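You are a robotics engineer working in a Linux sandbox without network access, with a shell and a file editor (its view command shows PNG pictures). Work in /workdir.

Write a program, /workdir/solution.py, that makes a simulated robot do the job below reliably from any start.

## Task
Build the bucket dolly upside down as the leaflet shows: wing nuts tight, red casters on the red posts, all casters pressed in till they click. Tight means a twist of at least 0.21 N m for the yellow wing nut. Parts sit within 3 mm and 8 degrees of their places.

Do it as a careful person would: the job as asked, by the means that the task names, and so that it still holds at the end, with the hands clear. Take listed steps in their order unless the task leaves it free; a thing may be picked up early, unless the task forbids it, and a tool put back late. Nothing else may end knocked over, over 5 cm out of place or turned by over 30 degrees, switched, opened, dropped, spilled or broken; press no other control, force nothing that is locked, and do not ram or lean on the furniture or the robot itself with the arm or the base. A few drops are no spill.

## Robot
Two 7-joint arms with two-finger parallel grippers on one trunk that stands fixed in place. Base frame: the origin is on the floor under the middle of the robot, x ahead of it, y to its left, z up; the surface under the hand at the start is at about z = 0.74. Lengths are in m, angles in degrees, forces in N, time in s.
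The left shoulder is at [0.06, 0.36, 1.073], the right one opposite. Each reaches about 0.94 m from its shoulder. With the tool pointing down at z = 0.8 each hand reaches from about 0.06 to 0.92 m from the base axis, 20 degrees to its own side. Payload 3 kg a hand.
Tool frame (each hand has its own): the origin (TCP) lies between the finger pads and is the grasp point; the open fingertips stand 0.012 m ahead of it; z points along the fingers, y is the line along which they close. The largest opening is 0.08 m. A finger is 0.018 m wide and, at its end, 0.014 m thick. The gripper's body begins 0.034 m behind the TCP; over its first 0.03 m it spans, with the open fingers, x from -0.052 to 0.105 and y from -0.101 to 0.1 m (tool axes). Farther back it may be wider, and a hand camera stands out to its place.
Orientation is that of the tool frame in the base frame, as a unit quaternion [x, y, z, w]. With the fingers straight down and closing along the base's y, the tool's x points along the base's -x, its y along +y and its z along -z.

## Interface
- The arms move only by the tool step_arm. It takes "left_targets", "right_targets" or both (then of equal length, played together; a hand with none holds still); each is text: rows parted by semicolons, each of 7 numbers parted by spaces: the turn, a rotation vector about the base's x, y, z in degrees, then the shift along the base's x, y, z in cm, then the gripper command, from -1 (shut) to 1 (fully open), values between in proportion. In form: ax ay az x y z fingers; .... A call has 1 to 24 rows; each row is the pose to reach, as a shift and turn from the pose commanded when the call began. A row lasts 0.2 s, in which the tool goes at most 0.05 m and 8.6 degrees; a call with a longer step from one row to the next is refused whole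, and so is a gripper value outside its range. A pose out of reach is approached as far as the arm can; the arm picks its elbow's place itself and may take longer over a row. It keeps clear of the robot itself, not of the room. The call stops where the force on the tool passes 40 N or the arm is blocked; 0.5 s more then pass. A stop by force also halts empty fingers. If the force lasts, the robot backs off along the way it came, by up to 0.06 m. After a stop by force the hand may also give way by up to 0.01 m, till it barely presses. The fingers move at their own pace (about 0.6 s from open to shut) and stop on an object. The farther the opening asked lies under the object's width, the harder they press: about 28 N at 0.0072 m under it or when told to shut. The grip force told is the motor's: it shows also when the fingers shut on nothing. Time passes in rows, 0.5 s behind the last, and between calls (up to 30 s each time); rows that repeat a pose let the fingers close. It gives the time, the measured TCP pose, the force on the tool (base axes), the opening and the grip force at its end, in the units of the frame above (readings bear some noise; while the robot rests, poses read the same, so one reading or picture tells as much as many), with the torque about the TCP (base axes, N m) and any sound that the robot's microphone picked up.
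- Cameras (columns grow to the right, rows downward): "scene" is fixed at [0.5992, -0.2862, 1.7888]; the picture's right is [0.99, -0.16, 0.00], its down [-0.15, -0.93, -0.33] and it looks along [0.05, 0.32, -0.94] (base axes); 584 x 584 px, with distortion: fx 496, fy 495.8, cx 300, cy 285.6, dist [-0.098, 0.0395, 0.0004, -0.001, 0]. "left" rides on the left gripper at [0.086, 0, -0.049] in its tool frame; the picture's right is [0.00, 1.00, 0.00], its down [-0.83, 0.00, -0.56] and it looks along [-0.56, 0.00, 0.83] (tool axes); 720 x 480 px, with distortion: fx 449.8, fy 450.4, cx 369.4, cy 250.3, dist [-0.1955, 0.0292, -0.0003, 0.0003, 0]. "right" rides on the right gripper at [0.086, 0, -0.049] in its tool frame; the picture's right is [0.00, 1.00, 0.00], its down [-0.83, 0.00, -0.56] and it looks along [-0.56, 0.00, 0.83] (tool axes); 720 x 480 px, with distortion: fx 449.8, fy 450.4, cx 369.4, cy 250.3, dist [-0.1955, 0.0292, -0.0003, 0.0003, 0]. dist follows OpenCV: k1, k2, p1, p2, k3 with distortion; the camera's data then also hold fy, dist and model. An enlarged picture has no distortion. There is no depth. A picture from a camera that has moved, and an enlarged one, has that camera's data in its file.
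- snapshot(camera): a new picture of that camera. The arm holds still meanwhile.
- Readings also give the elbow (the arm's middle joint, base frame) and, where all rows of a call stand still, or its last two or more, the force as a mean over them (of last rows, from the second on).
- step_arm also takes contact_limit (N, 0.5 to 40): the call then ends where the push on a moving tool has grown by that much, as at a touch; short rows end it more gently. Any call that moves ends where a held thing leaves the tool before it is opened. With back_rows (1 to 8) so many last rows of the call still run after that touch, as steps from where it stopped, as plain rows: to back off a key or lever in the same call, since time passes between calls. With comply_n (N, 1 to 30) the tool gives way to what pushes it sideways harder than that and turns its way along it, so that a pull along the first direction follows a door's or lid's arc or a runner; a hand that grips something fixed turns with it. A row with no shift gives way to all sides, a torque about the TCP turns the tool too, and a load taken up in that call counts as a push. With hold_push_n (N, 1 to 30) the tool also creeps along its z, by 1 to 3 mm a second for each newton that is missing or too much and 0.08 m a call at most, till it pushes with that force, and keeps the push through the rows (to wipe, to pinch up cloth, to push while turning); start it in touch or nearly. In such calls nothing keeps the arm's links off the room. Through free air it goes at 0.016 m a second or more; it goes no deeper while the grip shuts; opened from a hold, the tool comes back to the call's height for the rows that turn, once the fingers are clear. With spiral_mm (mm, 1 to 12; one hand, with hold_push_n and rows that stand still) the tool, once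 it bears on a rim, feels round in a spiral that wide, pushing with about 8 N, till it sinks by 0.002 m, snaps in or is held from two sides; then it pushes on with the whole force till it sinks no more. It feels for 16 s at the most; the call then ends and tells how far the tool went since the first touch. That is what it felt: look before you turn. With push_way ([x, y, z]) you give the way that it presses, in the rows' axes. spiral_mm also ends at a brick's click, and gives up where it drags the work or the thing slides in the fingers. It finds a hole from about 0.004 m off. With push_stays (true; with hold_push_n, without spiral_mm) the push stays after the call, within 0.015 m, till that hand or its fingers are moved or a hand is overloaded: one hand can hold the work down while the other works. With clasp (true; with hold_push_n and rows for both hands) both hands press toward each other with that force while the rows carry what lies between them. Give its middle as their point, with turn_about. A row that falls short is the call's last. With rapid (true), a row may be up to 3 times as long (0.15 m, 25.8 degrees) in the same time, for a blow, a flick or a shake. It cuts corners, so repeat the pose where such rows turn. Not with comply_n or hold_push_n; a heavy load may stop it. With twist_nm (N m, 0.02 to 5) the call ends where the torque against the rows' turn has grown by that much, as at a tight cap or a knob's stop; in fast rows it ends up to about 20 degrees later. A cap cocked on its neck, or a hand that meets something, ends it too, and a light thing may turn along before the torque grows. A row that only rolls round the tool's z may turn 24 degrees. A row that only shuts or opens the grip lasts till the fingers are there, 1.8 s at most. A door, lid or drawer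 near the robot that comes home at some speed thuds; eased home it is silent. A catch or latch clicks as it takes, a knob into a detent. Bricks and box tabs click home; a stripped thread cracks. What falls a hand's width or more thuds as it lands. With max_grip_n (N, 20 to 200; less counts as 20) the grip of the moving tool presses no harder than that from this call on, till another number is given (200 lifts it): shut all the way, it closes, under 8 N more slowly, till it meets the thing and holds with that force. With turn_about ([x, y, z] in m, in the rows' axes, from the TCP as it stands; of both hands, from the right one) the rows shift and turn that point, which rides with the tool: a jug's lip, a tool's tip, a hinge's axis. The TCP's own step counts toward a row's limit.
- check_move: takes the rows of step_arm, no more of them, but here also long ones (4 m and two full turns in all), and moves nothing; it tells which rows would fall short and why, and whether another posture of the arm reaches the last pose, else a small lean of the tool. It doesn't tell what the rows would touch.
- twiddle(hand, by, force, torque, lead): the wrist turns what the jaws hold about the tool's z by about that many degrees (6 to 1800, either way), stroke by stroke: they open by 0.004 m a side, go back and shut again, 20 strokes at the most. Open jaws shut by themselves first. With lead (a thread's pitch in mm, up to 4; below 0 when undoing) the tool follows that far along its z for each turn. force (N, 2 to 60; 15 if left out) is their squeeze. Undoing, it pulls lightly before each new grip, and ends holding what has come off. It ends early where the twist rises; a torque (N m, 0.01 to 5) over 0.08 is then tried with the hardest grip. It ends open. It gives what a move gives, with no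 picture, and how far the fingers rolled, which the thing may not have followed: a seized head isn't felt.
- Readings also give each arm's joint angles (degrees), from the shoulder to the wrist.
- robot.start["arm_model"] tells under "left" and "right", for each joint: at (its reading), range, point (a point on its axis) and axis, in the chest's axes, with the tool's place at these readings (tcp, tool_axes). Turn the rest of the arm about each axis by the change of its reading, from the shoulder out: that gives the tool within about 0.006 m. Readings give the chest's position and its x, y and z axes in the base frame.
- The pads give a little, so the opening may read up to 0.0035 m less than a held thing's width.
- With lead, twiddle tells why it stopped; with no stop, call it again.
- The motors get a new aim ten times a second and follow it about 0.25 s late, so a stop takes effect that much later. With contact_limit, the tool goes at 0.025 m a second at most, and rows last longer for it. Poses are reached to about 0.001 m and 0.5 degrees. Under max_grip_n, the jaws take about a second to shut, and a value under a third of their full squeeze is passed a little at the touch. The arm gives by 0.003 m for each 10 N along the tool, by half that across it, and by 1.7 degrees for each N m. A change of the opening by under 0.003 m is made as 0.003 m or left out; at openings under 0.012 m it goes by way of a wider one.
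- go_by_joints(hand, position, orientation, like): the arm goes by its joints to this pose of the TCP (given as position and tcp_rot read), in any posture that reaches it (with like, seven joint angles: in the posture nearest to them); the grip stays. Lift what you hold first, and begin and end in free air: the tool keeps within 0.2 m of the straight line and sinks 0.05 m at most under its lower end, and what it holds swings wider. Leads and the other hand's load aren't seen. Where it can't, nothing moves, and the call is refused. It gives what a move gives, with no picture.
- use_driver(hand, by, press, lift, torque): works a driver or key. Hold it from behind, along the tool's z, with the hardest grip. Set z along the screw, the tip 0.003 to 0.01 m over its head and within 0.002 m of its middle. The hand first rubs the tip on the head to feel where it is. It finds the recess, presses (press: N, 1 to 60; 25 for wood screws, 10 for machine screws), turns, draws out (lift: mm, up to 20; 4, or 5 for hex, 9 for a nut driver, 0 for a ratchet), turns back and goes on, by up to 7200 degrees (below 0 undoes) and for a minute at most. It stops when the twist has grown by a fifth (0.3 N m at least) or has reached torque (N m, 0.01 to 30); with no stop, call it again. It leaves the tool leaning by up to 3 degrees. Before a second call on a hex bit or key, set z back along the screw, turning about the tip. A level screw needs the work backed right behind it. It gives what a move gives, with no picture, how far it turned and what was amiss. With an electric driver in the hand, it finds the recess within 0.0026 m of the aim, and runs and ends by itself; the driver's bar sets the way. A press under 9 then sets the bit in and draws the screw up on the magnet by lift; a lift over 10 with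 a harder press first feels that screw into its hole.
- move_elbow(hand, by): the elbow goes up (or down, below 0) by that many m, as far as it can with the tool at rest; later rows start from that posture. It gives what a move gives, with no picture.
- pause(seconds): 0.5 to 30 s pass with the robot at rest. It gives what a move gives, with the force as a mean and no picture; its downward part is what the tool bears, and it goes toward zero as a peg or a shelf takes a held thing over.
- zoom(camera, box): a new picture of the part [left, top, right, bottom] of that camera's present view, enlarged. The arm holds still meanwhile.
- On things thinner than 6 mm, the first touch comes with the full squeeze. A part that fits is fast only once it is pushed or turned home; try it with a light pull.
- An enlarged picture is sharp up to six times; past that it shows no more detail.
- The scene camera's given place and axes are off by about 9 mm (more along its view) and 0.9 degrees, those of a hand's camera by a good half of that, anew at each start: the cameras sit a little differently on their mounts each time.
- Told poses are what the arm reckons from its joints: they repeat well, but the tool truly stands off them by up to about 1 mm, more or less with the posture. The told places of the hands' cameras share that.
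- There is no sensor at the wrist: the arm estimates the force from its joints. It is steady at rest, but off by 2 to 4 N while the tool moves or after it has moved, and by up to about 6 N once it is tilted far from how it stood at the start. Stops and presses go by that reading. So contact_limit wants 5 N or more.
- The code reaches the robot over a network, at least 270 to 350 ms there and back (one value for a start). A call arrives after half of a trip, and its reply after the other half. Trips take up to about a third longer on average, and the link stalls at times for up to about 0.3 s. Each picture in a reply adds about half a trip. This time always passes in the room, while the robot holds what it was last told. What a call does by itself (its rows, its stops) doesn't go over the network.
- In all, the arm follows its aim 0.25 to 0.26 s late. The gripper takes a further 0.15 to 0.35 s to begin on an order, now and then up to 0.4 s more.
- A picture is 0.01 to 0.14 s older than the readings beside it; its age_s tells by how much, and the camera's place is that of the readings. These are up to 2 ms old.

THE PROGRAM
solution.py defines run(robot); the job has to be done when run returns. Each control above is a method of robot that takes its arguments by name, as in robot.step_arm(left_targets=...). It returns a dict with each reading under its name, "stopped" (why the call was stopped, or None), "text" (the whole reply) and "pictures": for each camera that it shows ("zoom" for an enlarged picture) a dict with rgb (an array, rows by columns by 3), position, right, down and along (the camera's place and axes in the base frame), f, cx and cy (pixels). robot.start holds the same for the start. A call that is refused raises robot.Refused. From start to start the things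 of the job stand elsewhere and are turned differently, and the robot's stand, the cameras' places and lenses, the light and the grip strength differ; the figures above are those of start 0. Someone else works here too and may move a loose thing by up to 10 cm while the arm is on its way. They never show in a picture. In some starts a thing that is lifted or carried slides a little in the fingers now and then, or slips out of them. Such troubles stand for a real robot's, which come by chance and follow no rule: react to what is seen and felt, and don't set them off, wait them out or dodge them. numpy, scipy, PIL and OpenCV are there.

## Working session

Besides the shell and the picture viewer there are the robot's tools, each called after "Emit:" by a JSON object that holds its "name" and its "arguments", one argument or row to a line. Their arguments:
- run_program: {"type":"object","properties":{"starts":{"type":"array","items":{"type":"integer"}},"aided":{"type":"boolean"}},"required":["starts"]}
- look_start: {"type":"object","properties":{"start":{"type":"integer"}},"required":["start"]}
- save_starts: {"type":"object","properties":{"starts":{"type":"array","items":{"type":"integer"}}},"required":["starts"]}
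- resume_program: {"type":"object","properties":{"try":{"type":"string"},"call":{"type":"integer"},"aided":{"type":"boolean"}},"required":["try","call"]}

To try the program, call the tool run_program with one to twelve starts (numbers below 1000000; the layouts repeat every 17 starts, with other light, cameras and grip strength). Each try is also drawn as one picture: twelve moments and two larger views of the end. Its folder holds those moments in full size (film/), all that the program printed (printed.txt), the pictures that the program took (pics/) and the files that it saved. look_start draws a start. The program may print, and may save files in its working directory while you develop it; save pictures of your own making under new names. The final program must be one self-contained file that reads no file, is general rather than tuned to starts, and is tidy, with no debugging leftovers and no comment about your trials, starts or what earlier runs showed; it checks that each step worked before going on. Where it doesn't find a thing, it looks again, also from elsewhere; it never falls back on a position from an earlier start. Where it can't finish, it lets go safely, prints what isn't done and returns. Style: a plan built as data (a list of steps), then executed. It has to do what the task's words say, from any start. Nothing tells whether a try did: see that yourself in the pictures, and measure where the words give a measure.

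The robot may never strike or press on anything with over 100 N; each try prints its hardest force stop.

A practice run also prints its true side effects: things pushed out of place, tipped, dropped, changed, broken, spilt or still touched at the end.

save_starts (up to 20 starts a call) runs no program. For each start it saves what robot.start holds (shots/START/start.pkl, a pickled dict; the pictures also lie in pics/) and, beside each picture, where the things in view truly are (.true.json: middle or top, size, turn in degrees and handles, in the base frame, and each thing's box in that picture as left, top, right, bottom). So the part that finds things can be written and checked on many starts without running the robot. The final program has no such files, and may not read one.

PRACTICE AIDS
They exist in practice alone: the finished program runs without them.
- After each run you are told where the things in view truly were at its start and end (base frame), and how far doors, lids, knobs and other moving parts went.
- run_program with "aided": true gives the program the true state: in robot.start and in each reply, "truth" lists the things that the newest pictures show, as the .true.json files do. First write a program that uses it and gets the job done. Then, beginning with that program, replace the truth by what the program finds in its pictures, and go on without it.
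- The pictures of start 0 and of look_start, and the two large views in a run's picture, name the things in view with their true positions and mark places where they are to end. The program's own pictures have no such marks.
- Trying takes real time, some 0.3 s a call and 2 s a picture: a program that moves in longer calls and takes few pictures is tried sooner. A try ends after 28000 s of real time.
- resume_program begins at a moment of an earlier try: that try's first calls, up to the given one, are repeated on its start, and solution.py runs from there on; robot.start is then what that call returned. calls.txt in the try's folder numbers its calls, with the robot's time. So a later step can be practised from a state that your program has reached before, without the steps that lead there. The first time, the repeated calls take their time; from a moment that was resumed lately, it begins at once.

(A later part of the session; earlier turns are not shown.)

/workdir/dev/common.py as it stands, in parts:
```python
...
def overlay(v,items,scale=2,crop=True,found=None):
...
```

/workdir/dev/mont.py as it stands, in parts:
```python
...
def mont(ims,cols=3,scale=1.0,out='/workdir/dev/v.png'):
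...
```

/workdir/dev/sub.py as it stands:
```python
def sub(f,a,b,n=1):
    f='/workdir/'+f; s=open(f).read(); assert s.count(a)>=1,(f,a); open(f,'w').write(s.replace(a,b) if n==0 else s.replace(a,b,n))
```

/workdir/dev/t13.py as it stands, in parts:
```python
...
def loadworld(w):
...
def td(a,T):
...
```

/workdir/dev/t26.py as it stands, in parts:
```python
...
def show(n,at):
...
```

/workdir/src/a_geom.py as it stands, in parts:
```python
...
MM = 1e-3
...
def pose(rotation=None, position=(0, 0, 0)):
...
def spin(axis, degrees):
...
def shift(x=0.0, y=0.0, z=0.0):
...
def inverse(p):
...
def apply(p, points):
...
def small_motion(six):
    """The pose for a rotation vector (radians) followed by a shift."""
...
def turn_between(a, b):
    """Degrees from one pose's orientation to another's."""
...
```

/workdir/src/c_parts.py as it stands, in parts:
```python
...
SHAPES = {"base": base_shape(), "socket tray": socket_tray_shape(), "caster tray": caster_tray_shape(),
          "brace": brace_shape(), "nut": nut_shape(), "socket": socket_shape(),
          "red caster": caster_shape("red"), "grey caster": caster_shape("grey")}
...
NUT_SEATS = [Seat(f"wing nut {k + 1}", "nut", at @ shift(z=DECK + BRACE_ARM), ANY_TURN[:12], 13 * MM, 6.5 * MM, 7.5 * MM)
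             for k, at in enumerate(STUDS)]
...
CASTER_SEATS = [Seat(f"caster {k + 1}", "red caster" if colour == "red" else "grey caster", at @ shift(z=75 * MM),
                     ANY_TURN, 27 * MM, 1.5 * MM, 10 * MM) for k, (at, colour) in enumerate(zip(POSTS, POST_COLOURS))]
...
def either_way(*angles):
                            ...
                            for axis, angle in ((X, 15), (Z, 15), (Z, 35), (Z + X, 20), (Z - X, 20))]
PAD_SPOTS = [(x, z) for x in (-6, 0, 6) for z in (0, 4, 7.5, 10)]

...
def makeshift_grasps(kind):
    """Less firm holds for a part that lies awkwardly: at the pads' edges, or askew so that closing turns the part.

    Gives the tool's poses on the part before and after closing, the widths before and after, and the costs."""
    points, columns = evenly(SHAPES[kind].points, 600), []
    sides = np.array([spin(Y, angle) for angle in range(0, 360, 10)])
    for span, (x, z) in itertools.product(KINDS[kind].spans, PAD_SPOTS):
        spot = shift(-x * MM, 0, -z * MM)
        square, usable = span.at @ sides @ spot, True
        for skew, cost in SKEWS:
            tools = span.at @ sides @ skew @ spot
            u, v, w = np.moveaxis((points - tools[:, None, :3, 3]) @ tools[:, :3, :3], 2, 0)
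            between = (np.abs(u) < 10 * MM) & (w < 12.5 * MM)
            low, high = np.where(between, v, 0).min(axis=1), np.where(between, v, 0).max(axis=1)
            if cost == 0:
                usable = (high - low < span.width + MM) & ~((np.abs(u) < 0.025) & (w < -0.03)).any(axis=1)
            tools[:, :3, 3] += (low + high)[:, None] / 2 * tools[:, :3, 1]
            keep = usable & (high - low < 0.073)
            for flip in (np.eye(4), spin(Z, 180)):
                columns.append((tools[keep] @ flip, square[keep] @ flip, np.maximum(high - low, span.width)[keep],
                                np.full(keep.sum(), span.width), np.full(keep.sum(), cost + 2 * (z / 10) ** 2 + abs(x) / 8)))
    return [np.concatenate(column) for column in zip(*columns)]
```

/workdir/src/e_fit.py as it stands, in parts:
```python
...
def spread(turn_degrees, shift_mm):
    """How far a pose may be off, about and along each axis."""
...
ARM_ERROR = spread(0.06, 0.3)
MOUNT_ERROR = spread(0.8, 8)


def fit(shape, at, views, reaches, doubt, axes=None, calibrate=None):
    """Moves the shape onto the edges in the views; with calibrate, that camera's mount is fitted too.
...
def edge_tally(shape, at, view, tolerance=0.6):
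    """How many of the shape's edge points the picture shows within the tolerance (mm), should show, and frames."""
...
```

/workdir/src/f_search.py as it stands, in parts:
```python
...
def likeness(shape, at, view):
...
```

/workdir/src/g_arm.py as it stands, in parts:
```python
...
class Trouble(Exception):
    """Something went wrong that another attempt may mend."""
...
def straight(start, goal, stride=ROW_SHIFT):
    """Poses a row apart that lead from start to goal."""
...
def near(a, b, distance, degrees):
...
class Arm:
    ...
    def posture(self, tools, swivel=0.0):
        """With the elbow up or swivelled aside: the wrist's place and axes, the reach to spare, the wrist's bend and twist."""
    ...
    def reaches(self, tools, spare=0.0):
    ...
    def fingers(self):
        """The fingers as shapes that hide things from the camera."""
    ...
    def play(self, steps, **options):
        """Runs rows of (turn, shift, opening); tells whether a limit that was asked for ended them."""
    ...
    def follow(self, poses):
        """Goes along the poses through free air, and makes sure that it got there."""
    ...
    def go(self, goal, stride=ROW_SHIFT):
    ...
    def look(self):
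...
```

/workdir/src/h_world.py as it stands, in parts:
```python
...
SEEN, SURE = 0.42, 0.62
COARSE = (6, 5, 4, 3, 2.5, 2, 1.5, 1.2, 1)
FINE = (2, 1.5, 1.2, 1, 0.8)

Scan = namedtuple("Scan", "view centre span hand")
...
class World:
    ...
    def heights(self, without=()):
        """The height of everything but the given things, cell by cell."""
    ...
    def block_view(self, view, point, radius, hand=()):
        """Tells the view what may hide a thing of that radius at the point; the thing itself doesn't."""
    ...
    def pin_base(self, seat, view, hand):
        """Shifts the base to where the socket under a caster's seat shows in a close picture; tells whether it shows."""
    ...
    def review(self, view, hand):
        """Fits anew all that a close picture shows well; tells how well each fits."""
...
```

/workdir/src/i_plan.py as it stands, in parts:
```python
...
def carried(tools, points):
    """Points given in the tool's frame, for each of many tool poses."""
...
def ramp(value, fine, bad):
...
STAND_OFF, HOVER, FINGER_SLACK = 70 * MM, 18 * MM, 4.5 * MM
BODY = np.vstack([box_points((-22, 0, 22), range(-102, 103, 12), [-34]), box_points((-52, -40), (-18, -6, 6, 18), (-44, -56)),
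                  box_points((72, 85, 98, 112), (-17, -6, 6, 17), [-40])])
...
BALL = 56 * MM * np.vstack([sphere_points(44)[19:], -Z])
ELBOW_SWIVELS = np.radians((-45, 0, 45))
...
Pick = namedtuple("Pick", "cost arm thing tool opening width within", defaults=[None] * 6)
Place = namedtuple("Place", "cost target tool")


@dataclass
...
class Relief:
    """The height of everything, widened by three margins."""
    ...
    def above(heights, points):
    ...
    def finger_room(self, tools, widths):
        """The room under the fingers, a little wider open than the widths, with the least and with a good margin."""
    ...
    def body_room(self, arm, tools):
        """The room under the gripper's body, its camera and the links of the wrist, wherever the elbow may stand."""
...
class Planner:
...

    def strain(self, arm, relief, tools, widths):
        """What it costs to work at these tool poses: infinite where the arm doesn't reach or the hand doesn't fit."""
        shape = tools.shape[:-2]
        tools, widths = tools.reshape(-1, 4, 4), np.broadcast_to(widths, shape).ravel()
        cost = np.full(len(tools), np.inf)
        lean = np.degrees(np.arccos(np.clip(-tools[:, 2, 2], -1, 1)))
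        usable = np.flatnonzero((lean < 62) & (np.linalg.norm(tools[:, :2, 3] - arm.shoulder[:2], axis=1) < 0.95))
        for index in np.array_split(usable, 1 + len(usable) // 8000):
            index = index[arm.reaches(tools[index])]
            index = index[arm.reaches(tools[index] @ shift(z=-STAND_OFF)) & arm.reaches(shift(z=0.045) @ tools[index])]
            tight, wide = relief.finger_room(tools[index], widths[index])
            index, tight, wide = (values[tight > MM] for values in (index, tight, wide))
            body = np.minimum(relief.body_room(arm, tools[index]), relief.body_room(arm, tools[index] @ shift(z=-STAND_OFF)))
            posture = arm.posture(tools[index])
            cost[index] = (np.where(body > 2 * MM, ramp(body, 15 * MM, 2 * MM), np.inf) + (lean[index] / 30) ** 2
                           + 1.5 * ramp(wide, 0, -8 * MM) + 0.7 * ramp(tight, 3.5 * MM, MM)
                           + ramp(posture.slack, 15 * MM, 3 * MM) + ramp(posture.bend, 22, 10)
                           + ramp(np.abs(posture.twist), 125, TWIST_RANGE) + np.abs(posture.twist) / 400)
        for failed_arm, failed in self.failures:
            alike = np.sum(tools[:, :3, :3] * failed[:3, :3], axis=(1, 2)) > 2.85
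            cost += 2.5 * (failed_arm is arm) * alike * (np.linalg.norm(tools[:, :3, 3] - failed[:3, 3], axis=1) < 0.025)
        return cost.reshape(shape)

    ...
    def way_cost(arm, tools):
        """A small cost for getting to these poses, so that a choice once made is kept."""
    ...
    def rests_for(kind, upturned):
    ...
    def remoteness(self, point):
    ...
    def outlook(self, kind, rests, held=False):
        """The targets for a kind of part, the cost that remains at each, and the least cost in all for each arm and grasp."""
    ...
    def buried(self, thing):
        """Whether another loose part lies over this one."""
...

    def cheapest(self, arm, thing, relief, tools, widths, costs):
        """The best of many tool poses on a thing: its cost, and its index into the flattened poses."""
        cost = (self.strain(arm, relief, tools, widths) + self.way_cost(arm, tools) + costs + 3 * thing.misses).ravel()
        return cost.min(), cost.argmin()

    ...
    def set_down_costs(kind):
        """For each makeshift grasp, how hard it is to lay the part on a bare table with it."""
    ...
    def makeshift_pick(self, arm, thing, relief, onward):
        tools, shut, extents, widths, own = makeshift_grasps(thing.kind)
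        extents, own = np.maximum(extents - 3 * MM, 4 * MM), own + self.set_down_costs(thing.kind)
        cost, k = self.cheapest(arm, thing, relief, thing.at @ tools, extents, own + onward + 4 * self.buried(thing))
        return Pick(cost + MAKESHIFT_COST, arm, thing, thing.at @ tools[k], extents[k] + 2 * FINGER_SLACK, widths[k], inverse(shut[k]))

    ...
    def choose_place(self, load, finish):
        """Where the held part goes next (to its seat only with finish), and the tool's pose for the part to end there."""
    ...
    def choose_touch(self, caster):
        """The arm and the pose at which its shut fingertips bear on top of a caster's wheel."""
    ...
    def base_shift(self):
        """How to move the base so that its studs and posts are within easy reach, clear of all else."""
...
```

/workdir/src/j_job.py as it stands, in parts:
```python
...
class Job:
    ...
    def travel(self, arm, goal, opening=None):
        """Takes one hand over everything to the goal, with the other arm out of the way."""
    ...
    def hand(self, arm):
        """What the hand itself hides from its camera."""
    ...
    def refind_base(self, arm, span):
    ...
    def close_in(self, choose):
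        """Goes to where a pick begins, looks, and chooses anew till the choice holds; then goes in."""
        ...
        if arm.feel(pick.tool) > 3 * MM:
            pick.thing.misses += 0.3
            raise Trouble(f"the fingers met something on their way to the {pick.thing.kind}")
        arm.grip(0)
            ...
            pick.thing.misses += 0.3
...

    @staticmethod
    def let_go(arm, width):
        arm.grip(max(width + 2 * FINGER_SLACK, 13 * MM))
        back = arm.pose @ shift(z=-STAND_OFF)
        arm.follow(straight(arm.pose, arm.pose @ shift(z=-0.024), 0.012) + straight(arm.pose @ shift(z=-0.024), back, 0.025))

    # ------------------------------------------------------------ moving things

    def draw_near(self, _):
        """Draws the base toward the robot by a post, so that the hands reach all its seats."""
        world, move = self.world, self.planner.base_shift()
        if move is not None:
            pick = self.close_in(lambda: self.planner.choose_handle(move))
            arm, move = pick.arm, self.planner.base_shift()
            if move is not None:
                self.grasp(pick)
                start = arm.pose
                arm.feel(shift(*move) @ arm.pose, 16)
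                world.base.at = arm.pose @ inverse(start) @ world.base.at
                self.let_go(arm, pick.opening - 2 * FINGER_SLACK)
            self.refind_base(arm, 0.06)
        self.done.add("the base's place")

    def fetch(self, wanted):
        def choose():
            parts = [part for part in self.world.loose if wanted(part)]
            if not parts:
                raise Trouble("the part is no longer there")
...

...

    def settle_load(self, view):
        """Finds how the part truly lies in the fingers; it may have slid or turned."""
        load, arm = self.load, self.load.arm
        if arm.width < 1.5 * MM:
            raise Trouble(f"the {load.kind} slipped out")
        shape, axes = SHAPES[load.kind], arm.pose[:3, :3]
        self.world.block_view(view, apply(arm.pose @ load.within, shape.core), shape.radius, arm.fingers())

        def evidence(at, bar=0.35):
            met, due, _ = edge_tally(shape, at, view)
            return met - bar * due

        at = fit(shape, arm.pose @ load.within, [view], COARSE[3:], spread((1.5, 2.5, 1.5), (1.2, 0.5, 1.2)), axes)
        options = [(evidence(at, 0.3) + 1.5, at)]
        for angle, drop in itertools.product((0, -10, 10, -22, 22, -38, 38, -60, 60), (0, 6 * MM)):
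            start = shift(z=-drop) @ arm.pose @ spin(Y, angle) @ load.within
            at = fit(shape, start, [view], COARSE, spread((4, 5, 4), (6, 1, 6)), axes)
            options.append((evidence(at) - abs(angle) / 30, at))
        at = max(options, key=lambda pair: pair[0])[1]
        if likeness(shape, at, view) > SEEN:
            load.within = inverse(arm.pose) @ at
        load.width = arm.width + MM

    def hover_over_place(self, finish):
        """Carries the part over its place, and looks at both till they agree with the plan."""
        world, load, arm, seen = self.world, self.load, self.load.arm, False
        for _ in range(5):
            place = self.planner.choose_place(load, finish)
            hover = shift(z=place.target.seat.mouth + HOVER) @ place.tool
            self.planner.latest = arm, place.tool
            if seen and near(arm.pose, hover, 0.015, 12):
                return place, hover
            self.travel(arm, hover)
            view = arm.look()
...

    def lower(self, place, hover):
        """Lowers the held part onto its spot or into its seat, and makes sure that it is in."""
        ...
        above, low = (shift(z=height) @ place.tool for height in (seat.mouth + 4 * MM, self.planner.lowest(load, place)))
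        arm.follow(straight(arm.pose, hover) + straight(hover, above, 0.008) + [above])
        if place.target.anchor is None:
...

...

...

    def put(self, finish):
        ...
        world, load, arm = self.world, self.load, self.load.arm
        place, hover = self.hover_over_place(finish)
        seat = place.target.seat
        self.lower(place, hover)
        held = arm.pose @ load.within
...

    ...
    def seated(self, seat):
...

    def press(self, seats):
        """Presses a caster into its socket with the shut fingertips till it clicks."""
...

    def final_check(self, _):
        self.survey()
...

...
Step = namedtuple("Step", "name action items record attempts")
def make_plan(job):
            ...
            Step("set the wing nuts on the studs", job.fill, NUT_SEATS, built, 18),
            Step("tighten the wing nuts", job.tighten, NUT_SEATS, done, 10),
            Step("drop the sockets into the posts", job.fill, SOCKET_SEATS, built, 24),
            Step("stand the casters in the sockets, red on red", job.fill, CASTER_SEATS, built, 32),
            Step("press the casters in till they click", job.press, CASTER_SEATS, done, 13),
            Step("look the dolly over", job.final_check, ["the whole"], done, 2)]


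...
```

View /workdir/dev/v.png

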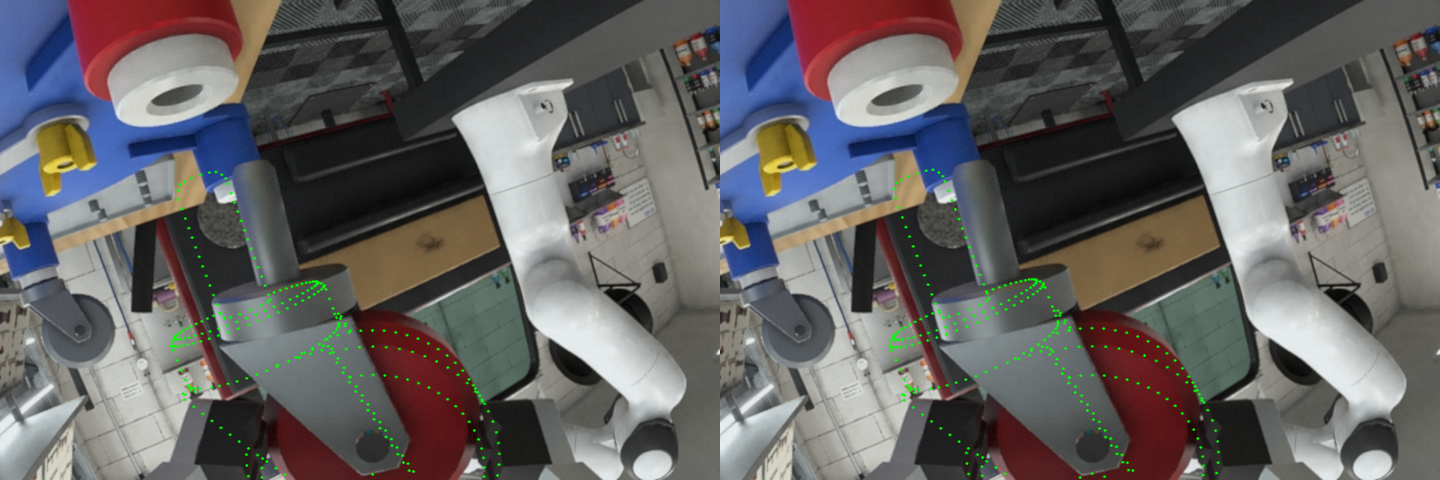

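```bash
cd /workdir/dev; export OMP_NUM_THREADS=1
python - <<'E'
from sub import sub
s=open('/workdir/src/j_job.py').read()
a=s.index("    def settle_load"); b=s.index("    def lower(")
new='''    def settle_load(self, view):
        """Finds how the part truly lies in the fingers; it may have slid or turned."""
        load, arm = self.load, self.load.arm
        if arm.width < 1.5 * MM:
            raise Trouble(f"the {load.kind} slipped out")
        shape, expected = SHAPES[load.kind], arm.pose @ load.within
        self.world.block_view(view, apply(expected, shape.core), shape.radius, arm.fingers())
        at = fit_held(shape, expected, arm.pose, view)
        if likeness(shape, at, view) > SEEN:
            load.within = inverse(arm.pose) @ at
        load.width = arm.width + MM

    def hover_over_place(self, finish):
        """Carries the part over its place, and looks at both till they agree with the plan."""
        world, load, arm = self.world, self.load, self.load.arm
        place = self.planner.choose_place(load, finish)
        for _ in range(5):
            target, turned = place.target, inverse(place.target.at) @ place.tool @ load.within
            self.planner.latest = arm, place.tool
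            self.travel(arm, place.hover)
            view = arm.look()
            self.settle_load(view)
            quality = world.review(view, self.hand(arm)).get(world.base, 0)
            seen = target.anchor is not world.base or world.pin_base(target.seat, view, self.hand(arm)) or quality > 0.33
            if not seen:
                self.refind_base(arm, 0.15)
            tool = target.at @ turned @ inverse(load.within)
            place = place._replace(tool=tool) if near(tool, place.tool, 2.5 * MM, 2) else self.planner.choose_place(load, finish)
            if seen and near(arm.pose, place.hover, 0.015, 12):
                return place
        raise Trouble(f"the looks don't settle on a place for the {load.kind}")

'''
open('/workdir/src/j_job.py','w').write(s[:a]+new+s[b:])
sub('src/j_job.py','def lower(self, place, hover):','def lower(self, place):')
sub('src/j_job.py','arm.follow(straight(arm.pose, hover) + straight(hover, above, 0.008) + [above])','arm.follow(straight(arm.pose, place.hover) + straight(place.hover, above, 0.008) + [above])')
sub('src/j_job.py','''        place, hover = self.hover_over_place(finish)
        seat = place.target.seat
        self.lower(place, hover)''','''        place = self.hover_over_place(finish)
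        seat = place.target.seat
        self.lower(place)''')
sub('src/i_plan.py','''Place = namedtuple("Place", "cost target tool")

''','''

class Place(namedtuple("Place", "cost target tool")):
    """A target, with the tool's pose for the held part to end there."""

    @property
    def hover(self):
        return shift(z=self.target.seat.mouth + HOVER) @ self.tool

''')
open('/workdir/src/f_search.py','a').write('''

def fit_held(shape, expected, tool, view):
    """The pose of a part in the fingers, where it may have slid or turned from the expected one."""
    def weighed(start, reaches, doubt, bar=0.35, bonus=0.0):
        at = fit(shape, start, [view], reaches, doubt, tool[:3, :3])
        met, due, _ = edge_tally(shape, at, view)
        return met - bar * due + bonus - turn_between(at, expected) / 30, at

    def turned(at, axis, angle, drop=0.0):
        return weighed(shift(z=-drop) @ tool @ spin(axis, angle) @ inverse(tool) @ at, COARSE, spread((4, 5, 4), (6, 1, 6)))

    options = [weighed(expected, COARSE[3:], spread((1.5, 2.5, 1.5), (1.2, 0.5, 1.2)), 0.3, 1.5)]
    options += [turned(expected, Y, angle, drop) for angle in either_way(0, 10, 22, 38, 60) for drop in (0, 6 * MM)]
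    for count in (4, 2, 1, 0):
        options.sort(key=lambda option: -option[0])
        if likeness(shape, options[0][1], view) > 0.8:
            break
        options += [turned(at, axis, angle) for _, at in options[:count] for axis in (X, Y, Z) for angle in (-9, 9)]
    return options[0][1]
''')
sub('src/h_world.py','''COARSE = (6, 5, 4, 3, 2.5, 2, 1.5, 1.2, 1)
FINE = (2, 1.5, 1.2, 1, 0.8)
''','')
sub('src/e_fit.py','''MOUNT_ERROR = spread(0.8, 8)
''','''MOUNT_ERROR = spread(0.8, 8)
COARSE = (6, 5, 4, 3, 2.5, 2, 1.5, 1.2, 1)
FINE = (2, 1.5, 1.2, 1, 0.8)
''')
E
python - <<'E'
s=open('t26.py').read(); s=s[:s.index("at=fit(")]+'''t=time.time(); at=fit_held(shape,at0,arm.pose,v); show('held',at); print(time.time()-t); mont([overlay(v,[(shape,at)],1,False)],1,1)
'''; open('t26.py','w').write(s)
E
python t26.py
```

```text
0.36617562480056004 [ 0.5391 -0.4064  0.7588]
5
nominal met 49 due 214 framed 278 ev -25.9 lik 0.23 [ 0. -0.  0.] [ 0. -0.  0.]
held met 228 due 251 framed 323 ev 140.5 lik 0.91 [-2.6  0.1  6.2] [-7.  -0.3 14.2]
6.559698104858398
```

```bash
cd /workdir/dev; export OMP_NUM_THREADS=1
python - <<'E'
from sub import sub
s=open('/workdir/src/j_job.py').read()
a=s.index("    def press(self"); b=s.index("    def final_check")
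new='''    @staticmethod
    def bear_down(arm, touch):
        """Pushes down from just over the touching pose, a little harder each time, till it clicks or is too hard."""
        heard, idle, depth = arm.snaps, arm.force[2], -6 * MM
        for step in [14 * MM] + [2 * MM] * 10:
            depth += step
            arm.play([(np.zeros(3), -step * share * Z, 0.0) for share in np.linspace(0, 1, int(step / (2.5 * MM)) + 2)[1:]])
            if arm.snaps > heard or arm.force[2] - idle > 30 or arm.pose[2, 3] < touch[2, 3] - 6 * MM:
                break
        arm.play([(np.zeros(3), (depth + 8 * MM) * share * Z, 0.0) for share in (0.5, 1)])

    def press(self, seats):
        """Presses a caster into its socket with the shut fingertips till it clicks."""
        seat = seats[0]
        pick = self.close_in(lambda: self.planner.choose_touch(self.seated(seat)))
        arm, heard = pick.arm, pick.arm.snaps
        arm.go(shift(z=6 * MM) @ pick.tool, 0.01)
        try:
            self.bear_down(arm, pick.tool)
        finally:
            if arm.snaps > heard:
                self.done.add(seat)
        arm.go(arm.pose @ shift(z=-0.04))
        if seat not in self.done:
            raise Trouble(f"{seat.name} doesn't click")

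'''
open('/workdir/src/j_job.py','w').write(s[:a]+new+s[b:])
sub('src/j_job.py','''            Step("tighten the wing nuts", job.tighten, NUT_SEATS, done, 10),''','''            *(Step(f"tighten {seat.name}", job.tighten, [seat], done, 5) for seat in NUT_SEATS),''')
sub('src/j_job.py','''            Step("press the casters in till they click", job.press, CASTER_SEATS, done, 13),''','''            *(Step(f"press {seat.name} in till it clicks", job.press, [seat], done, 4) for seat in CASTER_SEATS),''')
sub('src/c_parts.py','for z in (0, 4, 7.5, 10)]','for z in (0, 4, 7.5, 10, 13.5, 17)]')
sub('src/c_parts.py','''                usable = (high - low < span.width + MM) & ~((np.abs(u) < 0.025) & (w < -0.03)).any(axis=1)
''','''                usable = ((high - low < span.width + MM) & (high - low > 0.94 * span.width * (z > 12))
                          & ~((np.abs(u) < 0.025) & (w < -0.03)).any(axis=1))
''')
E
python t24.py; python t25.py 2 | cut -c1-200
```

```text
[[-0.91    0.3615  0.203   0.9575]
 [ 0.2497  0.0871  0.9644 -0.3448]
 [ 0.3309  0.9283 -0.1695  0.7607]
 [ 0.      0.      0.      1.    ]]
wheel [ 0.953  -0.3066  0.7589] 0.8946
collar [ 0.9583 -0.3409  0.7601] 0.8985
tip [ 0.9522 -0.3698  0.7651] 0.8923
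(0.94,-0.31) lean 41@-23 tw -93 bend 27 sl 2 tight 6.1 body 13 w 61 ext 62 own 5.8
(0.94,-0.31) lean 41@-23 tw -94 bend 27 sl 2 tight 7.1 body 13 w 61 ext 62 own 4.4
(0.94,-0.31) lean 41@-23 tw -109 bend 28 sl 2 tight 3.0 body 12 w 61 ext 61 own 7.0
(0.94,-0.31) lean 41@-23 tw -94 bend 28 sl 2 tight 9.8 body 16 w 61 ext 61 own 5.8
(0.94,-0.31) lean 41@-23 tw -90 bend 26 sl 4 tight 2.0 body 8 w 61 ext 61 own 6.5
(0.94,-0.32) lean 41@-2 tw -105 bend 13 sl 8 tight 1.0 body 3 w 61 ext 61 own 8.2
(0.95,-0.31) lean 38@-2 tw -137 bend 24 sl 0 tight 16.8 body 17 w 61 ext 64 own 6.1
(0.94,-0.31) lean 41@-23 tw -108 bend 27 sl 2 tight 0.2 body 8 w 61 ext 64 own 5.6
[[ 0.8389  0.2502  0.4834  0.9286]
 [ 0.4262  0.2506 -0.8692 -0.2599]
 [-0.3386  0.9352  0.1036  0.7572]
 [ 0.      0.      0.      1.    ]]
wheel [ 0.957  -0.2858  0.7566] 0.9001
collar [ 0.9305 -0.2634  0.7577] 0.8759
tip [ 0.916  -0.2373  0.7546] 0.8648
(0.95,-0.28) lean 43@1 tw -133 bend 14 sl 3 tight 15.4 body 5 w 61 ext 61 own 8.2
(0.95,-0.28) lean 43@1 tw -135 bend 19 sl -0 tight 12.8 body 4 w 61 ext 61 own 6.1
(0.95,-0.28) lean 43@-13 tw -104 bend 22 sl 0 tight 11.9 body -0 w 50 ext 55 own 7.0
(0.95,-0.28) lean 42@-15 tw -117 bend 26 sl -2 tight 3.6 body -1 w 50 ext 58 own 7.4
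(0.95,-0.29) lean 45@-14 tw -88 bend 21 sl 0 tight 8.3 body -2 w 50 ext 50 own 8.2
(0.95,-0.28) lean 40@22 tw -166 bend 26 sl -2 tight 18.5 body 6 w 61 ext 62 own 7.8
(0.95,-0.28) lean 43@-13 tw -104 bend 24 sl -2 tight 16.6 body 7 w 50 ext 50 own 7.8
(0.95,-0.28) lean 43@-13 tw -104 bend 24 sl -3 tight 12.7 body 4 w 50 ext 51 own 7.8
start 2 moves 6 left ['caster 4'] 53s
  TROUBLE no grasp brings the red caster to its seat
  r grey t0 w30 c2.5 (0.65,-0.34) lean 0@4 tw -39 bend 31 sl 217 -> caster 1 c1.5 t0 (0.82,-0.17) lean 0@19 tw -26 bend 63 sl 25 1s
  r red  t82 w50 c9.2 (0.72,-0.41) lean 22@-102 tw -16 bend 47 sl 119 -> caster 3 c7.8 t0 (0.57,-0.06) lean 62@80 tw -80 bend 52 sl 245 8s
  r grey t95 w50 c12.3 (0.82,-0.39) lean 7@-70 tw 30 bend 48 sl 46 -> a free spot* c10.6 t91 (0.61,-0.49) lean 1@-90 tw 84 bend 23 sl 233 11s
  r grey t91 w50 c6.6 (0.61,-0.49) lean 41@-90 tw 8 bend 45 sl 210 -> caster 2 c5.5 t0 (0.73,-0.03) lean 50@69 tw -72 bend 33 sl 121 1s
  r grey t89 w50 c15.3 (0.74,-0.36) lean 9@169 tw 54 bend 53 sl 88 -> a free spot* c11.1 t91 (0.61,-0.50) lean 11@-105 tw -22 bend 28 sl 222 18s
  r grey t91 w50 c7.2 (0.61,-0.49) lean 41@-105 tw 9 bend 53 sl 182 -> caster 5 c5.8 t0 (0.70,-0.29) lean 50@84 tw -87 bend 59 sl 152 1s
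  TROUBLE no grasp brings the red caster to its seat
```

```bash
cd /workdir/dev; export OMP_NUM_THREADS=1; cat > t24.py <<'E'
from t13 import *
for s,kind in((2,'red caster'),(14,'grey caster')):
    W=loadworld(pickle.load(open(f'/workdir/dev/world{s}.pkl','rb'))); arms=[Arm(Fake,'left'),Arm(Fake,'right')]; P=Planner(W,arms); a=arms[1]
    t=max((x for x in W.loose if x.kind==kind),key=lambda x:P.remoteness(x.core))
    t0=time.time(); tools,shut,ext,wid,own=makeshift_grasps(kind); sd=P.set_down_costs(kind); print(len(tools),time.time()-t0); T=t.at@tools; po=a.posture(T); lean=np.degrees(np.arccos(-T[:,2,2])); R=Relief(W.heights([t]))
    i=np.flatnonzero((po.slack>-.02)&(lean<62)&(po.bend>0)); tight,wide=R.finger_room(T[i],np.maximum(ext[i]-.003,.004)); body=R.body_room(a,T[i]); st=P.strain(a,R,T[i],np.maximum(ext[i]-.003,.004))
    sc=np.min([po.slack[i],tight,body,(po.bend[i]-7)*1e-3],axis=0)
    for k in list(np.argsort(-sc)[:8])+list(np.argsort(st+own[i])[:3]): j=i[k]; print(td(a,T[j]),f"tight {tight[k]*1e3:.1f} body {body[k]*1e3:.0f} w {wid[j]*1e3:.0f} ext {ext[j]*1e3:.0f} own {own[j]:.1f} sd {sd[j]:.1f} strain {st[k]:.1f} standoff bend {a.posture(T[j]@shift(z=-STAND_OFF)).bend:.0f} up {a.posture(shift(z=.045)@T[j]).bend:.0f}")
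E
python t24.py
```

```text
318014 7.882264137268066
(0.94,-0.31) lean 41@-23 tw -93 bend 27 sl 2 tight 6.1 body 13 w 61 ext 62 own 5.8 sd 1.1 strain inf standoff bend 21 up 26
(0.94,-0.31) lean 41@-23 tw -94 bend 27 sl 2 tight 7.1 body 13 w 61 ext 62 own 4.4 sd 1.1 strain inf standoff bend 21 up 26
(0.94,-0.31) lean 41@-23 tw -109 bend 28 sl 2 tight 3.0 body 12 w 61 ext 61 own 7.0 sd 1.1 strain inf standoff bend 21 up 27
(0.94,-0.31) lean 41@-23 tw -94 bend 28 sl 2 tight 9.8 body 16 w 61 ext 61 own 5.8 sd 1.1 strain inf standoff bend 21 up 27
(0.94,-0.31) lean 41@-23 tw -90 bend 26 sl 4 tight 2.0 body 8 w 61 ext 61 own 6.5 sd 1.1 strain 5.2 standoff bend 21 up 25
(0.94,-0.32) lean 41@-2 tw -105 bend 13 sl 8 tight 1.0 body 3 w 61 ext 61 own 8.2 sd 1.1 strain inf standoff bend 1 up 12
(0.95,-0.31) lean 38@-2 tw -137 bend 24 sl 0 tight 16.8 body 17 w 61 ext 64 own 6.1 sd 1.1 strain inf standoff bend 9 up 20
(0.94,-0.31) lean 41@-23 tw -108 bend 27 sl 2 tight 0.2 body 8 w 61 ext 64 own 5.6 sd 1.1 strain inf standoff bend 21 up 26
(0.94,-0.31) lean 41@-23 tw -90 bend 26 sl 4 tight 2.0 body 8 w 61 ext 61 own 6.5 sd 1.1 strain 5.2 standoff bend 21 up 25
(0.95,-0.37) lean 32@28 tw 127 bend 40 sl -13 tight -0.4 body -21 w 10 ext 10 own 5.6 sd 5.0 strain inf standoff bend 32 up 43
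(0.95,-0.38) lean 39@40 tw 117 bend 43 sl -16 tight -2.5 body -27 w 10 ext 10 own 5.6 sd 5.0 strain inf standoff bend 38 up 45
318014 6.438391923904419
(0.95,-0.28) lean 43@1 tw -133 bend 14 sl 3 tight 15.4 body 5 w 61 ext 61 own 8.2 sd 4.0 strain inf standoff bend -1 up 12
(0.95,-0.28) lean 43@1 tw -135 bend 19 sl -0 tight 12.8 body 4 w 61 ext 61 own 6.1 sd 4.0 strain inf standoff bend -0 up 13
(0.95,-0.28) lean 43@-13 tw -104 bend 22 sl 0 tight 11.9 body -0 w 50 ext 55 own 7.0 sd 3.3 strain inf standoff bend 11 up 20
(0.95,-0.28) lean 42@-15 tw -117 bend 26 sl -2 tight 3.6 body -1 w 50 ext 58 own 7.4 sd 3.3 strain inf standoff bend 15 up 23
(0.95,-0.29) lean 45@-14 tw -88 bend 21 sl 0 tight 8.3 body -2 w 50 ext 50 own 8.2 sd 3.3 strain inf standoff bend 10 up 19
(0.95,-0.28) lean 40@22 tw -166 bend 26 sl -2 tight 18.5 body 6 w 61 ext 62 own 7.8 sd 4.0 strain inf standoff bend 14 up 23
(0.95,-0.28) lean 43@-13 tw -104 bend 24 sl -2 tight 16.6 body 7 w 50 ext 50 own 7.8 sd 3.3 strain inf standoff bend 12 up 21
(0.95,-0.28) lean 43@-13 tw -104 bend 24 sl -3 tight 12.7 body 4 w 50 ext 51 own 7.8 sd 3.3 strain inf standoff bend 11 up 20
(0.95,-0.28) lean 57@23 tw 36 bend 14 sl -7 tight -25.1 body -81 w 30 ext 35 own 2.4 sd 5.0 strain inf standoff bend 12 up 8
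(0.95,-0.28) lean 56@35 tw 32 bend 26 sl -7 tight -24.7 body -77 w 30 ext 35 own 2.4 sd 0.5 strain inf standoff bend 26 up 24
(0.95,-0.28) lean 55@46 tw 29 bend 39 sl -15 tight -22.8 body -72 w 30 ext 37 own 2.4 sd 0.1 strain inf standoff bend 38 up 40
```

```bash
cd /workdir/dev; export OMP_NUM_THREADS=1
python - <<'E'
from sub import sub
sub('src/i_plan.py','def strain(self, arm, relief, tools, widths):','def strain(self, arm, relief, tools, widths, spare=0):')
sub('src/i_plan.py','''            index = index[arm.reaches(tools[index])]
            index = index[arm.reaches(tools[index] @ shift(z=-STAND_OFF)) & arm.reaches(shift(z=0.045) @ tools[index])]
''','''            index = index[arm.reaches(tools[index], spare)]
            index = index[arm.reaches(tools[index] @ shift(z=-STAND_OFF), spare) & arm.reaches(shift(z=0.045) @ tools[index], spare)]
''')
sub('src/i_plan.py','''+ ramp(posture.slack, 15 * MM, 3 * MM) + ramp(posture.bend, 22, 10)''','''+ ramp(posture.slack, 15 * MM, 3 * MM) + ramp(posture.slack, 3 * MM, 0) + ramp(posture.bend, 22, 10)''')
sub('src/i_plan.py','''    def cheapest(self, arm, thing, relief, tools, widths, costs):''','''    def cheapest(self, arm, thing, relief, tools, widths, costs, spare=0):''')
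sub('src/i_plan.py','''(self.strain(arm, relief, tools, widths) + self.way_cost(arm, tools) + costs''','''(self.strain(arm, relief, tools, widths, spare) + self.way_cost(arm, tools) + costs''')
sub('src/i_plan.py','''thing.at @ tools, extents, own + onward + 4 * self.buried(thing))''','''thing.at @ tools, extents, own + onward + 4 * self.buried(thing), -2)''')
E
cat > t27.py <<'E'
from t13 import *
rng=np.random.default_rng(0)
for s,kind in((2,'red caster'),(14,'grey caster')):
    W=loadworld(pickle.load(open(f'/workdir/dev/world{s}.pkl','rb'))); arms=[Arm(Fake,'left'),Arm(Fake,'right')]; P=Planner(W,arms); a=arms[1]
    for x in arms: x.pose=x.parking
    W.base.at=shift(*P.base_shift())@W.base.at
    t=max((x for x in W.loose if x.kind==kind),key=lambda x:P.remoteness(x.core)); at=t.at
    for k in range(6):
        t.at=shift(*rng.normal(0,.001,3))@at@small_motion(np.r_[rng.normal(0,.015,3),0,0,0]) if k else at
        p=P.makeshift_pick(a,t,Relief(W.heights([t])),0); print(s,round(p.cost,1),td(a,p.tool),p.width,P.buried(t))
    t.at=at; print({x.name:np.min(c) for x,c in P.outlook(kind,P.rests_for(kind,False))[2].items()})
E
python t27.py
```

```text
2 inf (0.95,-0.32) lean 109@165 tw 12 bend 14 sl -416 0.03 False
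2 inf (0.96,-0.32) lean 110@164 tw 13 bend 14 sl -416 0.03 False
2 inf (0.96,-0.32) lean 109@164 tw 11 bend 14 sl -417 0.03 False
2 24.3 (0.95,-0.31) lean 38@-2 tw -135 bend 20 sl 2 0.061200000000000004 False
2 inf (0.96,-0.32) lean 110@164 tw 14 bend 14 sl -416 0.03 False
2 inf (0.96,-0.32) lean 109@164 tw 12 bend 14 sl -417 0.03 False
{'left': np.float64(1.7838755653420053), 'right': np.float64(1.7892585606384774)}
14 inf (0.95,-0.28) lean 70@27 tw 10 bend 21 sl -7 0.03 False
14 inf (0.95,-0.28) lean 70@27 tw 10 bend 22 sl -6 0.03 False
14 inf (0.95,-0.28) lean 72@26 tw 8 bend 21 sl -6 0.03 False
14 inf (0.95,-0.28) lean 72@28 tw 9 bend 24 sl -8 0.03 False
14 inf (0.95,-0.28) lean 71@27 tw 8 bend 22 sl -9 0.03 False
14 inf (0.95,-0.28) lean 70@26 tw 11 bend 20 sl -6 0.03 False
{'left': np.float64(0.878575767694336), 'right': np.float64(0.6437890680280762)}
```

```bash
cd /workdir/dev; export OMP_NUM_THREADS=1
cat > t24.py <<'E'
from t13 import *
for s,kind,sh in((2,'red caster',0),(2,'red caster',1)):
    W=loadworld(pickle.load(open(f'/workdir/dev/world{s}.pkl','rb'))); arms=[Arm(Fake,'left'),Arm(Fake,'right')]; P=Planner(W,arms); a=arms[1]
    if sh: m=P.base_shift(); print(m); W.base.at=shift(*m)@W.base.at
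    t=max((x for x in W.loose if x.kind==kind),key=lambda x:P.remoteness(x.core))
    t0=time.time(); tools,shut,ext,wid,own=makeshift_grasps(kind); sd=P.set_down_costs(kind); T=t.at@tools; po=a.posture(T); lean=np.degrees(np.arccos(-T[:,2,2])); R=Relief(W.heights([t]))
    i=np.flatnonzero((po.slack>-.02)&(lean<62)&(po.bend>0)); tight,wide=R.finger_room(T[i],np.maximum(ext[i]-.003,.004)); body=R.body_room(a,T[i]); st=P.strain(a,R,T[i],np.maximum(ext[i]-.003,.004),-2)
    sc=np.min([po.slack[i],tight,(po.bend[i]-7)*1e-3,R.above(R.wide,carried(T[i],BODY))],axis=0)
    for k in list(np.argsort(-sc)[:8]):
        j=i[k]; print(td(a,T[j]),f"tight {tight[k]*1e3:.1f} body {body[k]*1e3:.0f} w {wid[j]*1e3:.0f} own {own[j]:.1f} strain {st[k]:.1f}")
        for TT in(T[j],T[j]@shift(z=-STAND_OFF)):
          o=[]
          for sw in ELBOW_SWIVELS:
            w,f,h,*_=a.posture(TT,sw); o.append([round(1e3*R.above(R.broad,c+BALL)) for c in(w,w+.076*h,w+.06*h-.13*f)])
          print('     ',o, w.round(3))
E
python t24.py
```

```text
(0.94,-0.31) lean 51@-20 tw -87 bend 16 sl 9 tight 8.9 body -15 w 61 own 6.5 strain inf
      [[31, -12, 76], [44, 15, 47], [54, 12, 15]] [ 0.745 -0.325  0.878]
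      [[49, 58, 153], [77, 2, 141], [107, 8, 115]] [ 0.714 -0.319  0.951]
(0.94,-0.31) lean 51@-20 tw -87 bend 16 sl 8 tight 9.6 body -14 w 61 own 3.6 strain inf
      [[31, -11, 76], [45, 16, 46], [52, 11, 16]] [ 0.744 -0.323  0.876]
      [[50, 59, 153], [79, 2, 142], [107, 8, 112]] [ 0.715 -0.319  0.952]
(0.95,-0.31) lean 51@-20 tw -86 bend 18 sl 5 tight 14.2 body -10 w 61 own 4.4 strain inf
      [[35, -7, 78], [50, 19, 48], [57, 15, 18]] [ 0.748 -0.323  0.881]
      [[54, 63, 157], [98, 9, 143], [111, 11, 112]] [ 0.718 -0.319  0.955]
(0.95,-0.30) lean 51@-20 tw -100 bend 18 sl 4 tight 4.6 body -11 w 61 own 5.6 strain inf
      [[35, -8, 76], [50, 18, 46], [57, 15, 16]] [ 0.749 -0.32   0.88 ]
      [[55, 63, 156], [97, 11, 144], [111, 11, 109]] [ 0.718 -0.315  0.954]
(0.94,-0.31) lean 51@-20 tw -87 bend 15 sl 10 tight 3.5 body -11 w 61 own 4.4 strain inf
      [[27, -8, 73], [40, 11, 45], [51, -3, 13]] [ 0.744 -0.327  0.877]
      [[44, 23, 150], [73, -2, 141], [102, 5, 115]] [ 0.712 -0.32   0.948]
(0.94,-0.31) lean 51@-20 tw -88 bend 15 sl 11 tight 2.8 body -34 w 61 own 5.8 strain inf
      [[27, -9, 73], [39, 10, 45], [52, -31, 12]] [ 0.744 -0.328  0.878]
      [[38, 23, 149], [73, -1, 141], [102, 4, 118]] [ 0.711 -0.319  0.948]
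(0.94,-0.31) lean 41@-23 tw -93 bend 27 sl 2 tight 6.1 body 13 w 61 own 5.8 strain 3.5
      [[52, 16, 68], [72, 35, 75], [75, 36, 38]] [ 0.754 -0.311  0.895]
      [[108, 55, 141], [123, 72, 210], [144, 67, 124]] [ 0.728 -0.312  0.968]
(0.94,-0.31) lean 41@-23 tw -94 bend 27 sl 2 tight 7.1 body 13 w 61 own 4.4 strain 3.5
      [[53, 16, 68], [73, 36, 78], [76, 37, 39]] [ 0.754 -0.311  0.896]
      [[109, 56, 142], [126, 73, 211], [145, 68, 125]] [ 0.728 -0.312  0.969]
[-0.095 -0.05   0.   ]
(0.94,-0.31) lean 51@-20 tw -87 bend 16 sl 9 tight 8.9 body -49 w 61 own 6.5 strain inf
      [[-8, -45, 40], [6, -46, 47], [25, -40, 15]] [ 0.745 -0.325  0.878]
      [[49, 10, 87], [77, 2, 141], [98, 8, 115]] [ 0.714 -0.319  0.951]
(0.94,-0.31) lean 51@-20 tw -87 bend 16 sl 8 tight 9.6 body -48 w 61 own 3.6 strain inf
      [[-8, -44, 40], [15, -45, 46], [23, -41, 16]] [ 0.744 -0.323  0.876]
      [[50, 11, 87], [79, 2, 142], [98, 8, 112]] [ 0.715 -0.319  0.952]
(0.95,-0.31) lean 51@-20 tw -86 bend 18 sl 5 tight 14.2 body -43 w 61 own 4.4 strain inf
      [[-3, -39, 42], [20, -40, 48], [27, -36, 18]] [ 0.748 -0.323  0.881]
      [[54, 15, 90], [83, 9, 143], [94, 11, 112]] [ 0.718 -0.319  0.955]
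(0.95,-0.30) lean 51@-20 tw -100 bend 18 sl 4 tight 4.6 body -44 w 61 own 5.6 strain inf
      [[-4, -40, 41], [20, -41, 46], [27, -37, 16]] [ 0.749 -0.32   0.88 ]
      [[55, 15, 90], [81, 11, 144], [93, 11, 109]] [ 0.718 -0.315  0.954]
(0.94,-0.31) lean 51@-20 tw -87 bend 15 sl 10 tight 3.5 body -53 w 61 own 4.4 strain inf
      [[-11, -48, 38], [3, -50, 45], [24, -42, 13]] [ 0.744 -0.327  0.877]
      [[44, 24, 83], [73, -2, 141], [95, 5, 115]] [ 0.712 -0.32   0.948]
(0.94,-0.31) lean 51@-20 tw -88 bend 15 sl 11 tight 2.8 body -54 w 61 own 5.8 strain inf
      [[-12, -49, 38], [2, -51, 45], [25, -41, 12]] [ 0.744 -0.328  0.878]
      [[38, 24, 83], [73, -1, 141], [94, 4, 118]] [ 0.711 -0.319  0.948]
(0.94,-0.31) lean 41@-23 tw -93 bend 27 sl 2 tight 6.1 body -14 w 61 own 5.8 strain inf
      [[15, 16, 65], [44, -6, 75], [47, -11, 38]] [ 0.754 -0.311  0.895]
      [[68, 71, 147], [98, 53, 166], [107, 60, 124]] [ 0.728 -0.312  0.968]
(0.94,-0.31) lean 41@-23 tw -94 bend 27 sl 2 tight 7.1 body -13 w 61 own 4.4 strain inf
      [[18, 16, 66], [45, -5, 78], [48, -10, 39]] [ 0.754 -0.311  0.896]
      [[69, 72, 148], [98, 54, 167], [108, 60, 125]] [ 0.728 -0.312  0.969]
```

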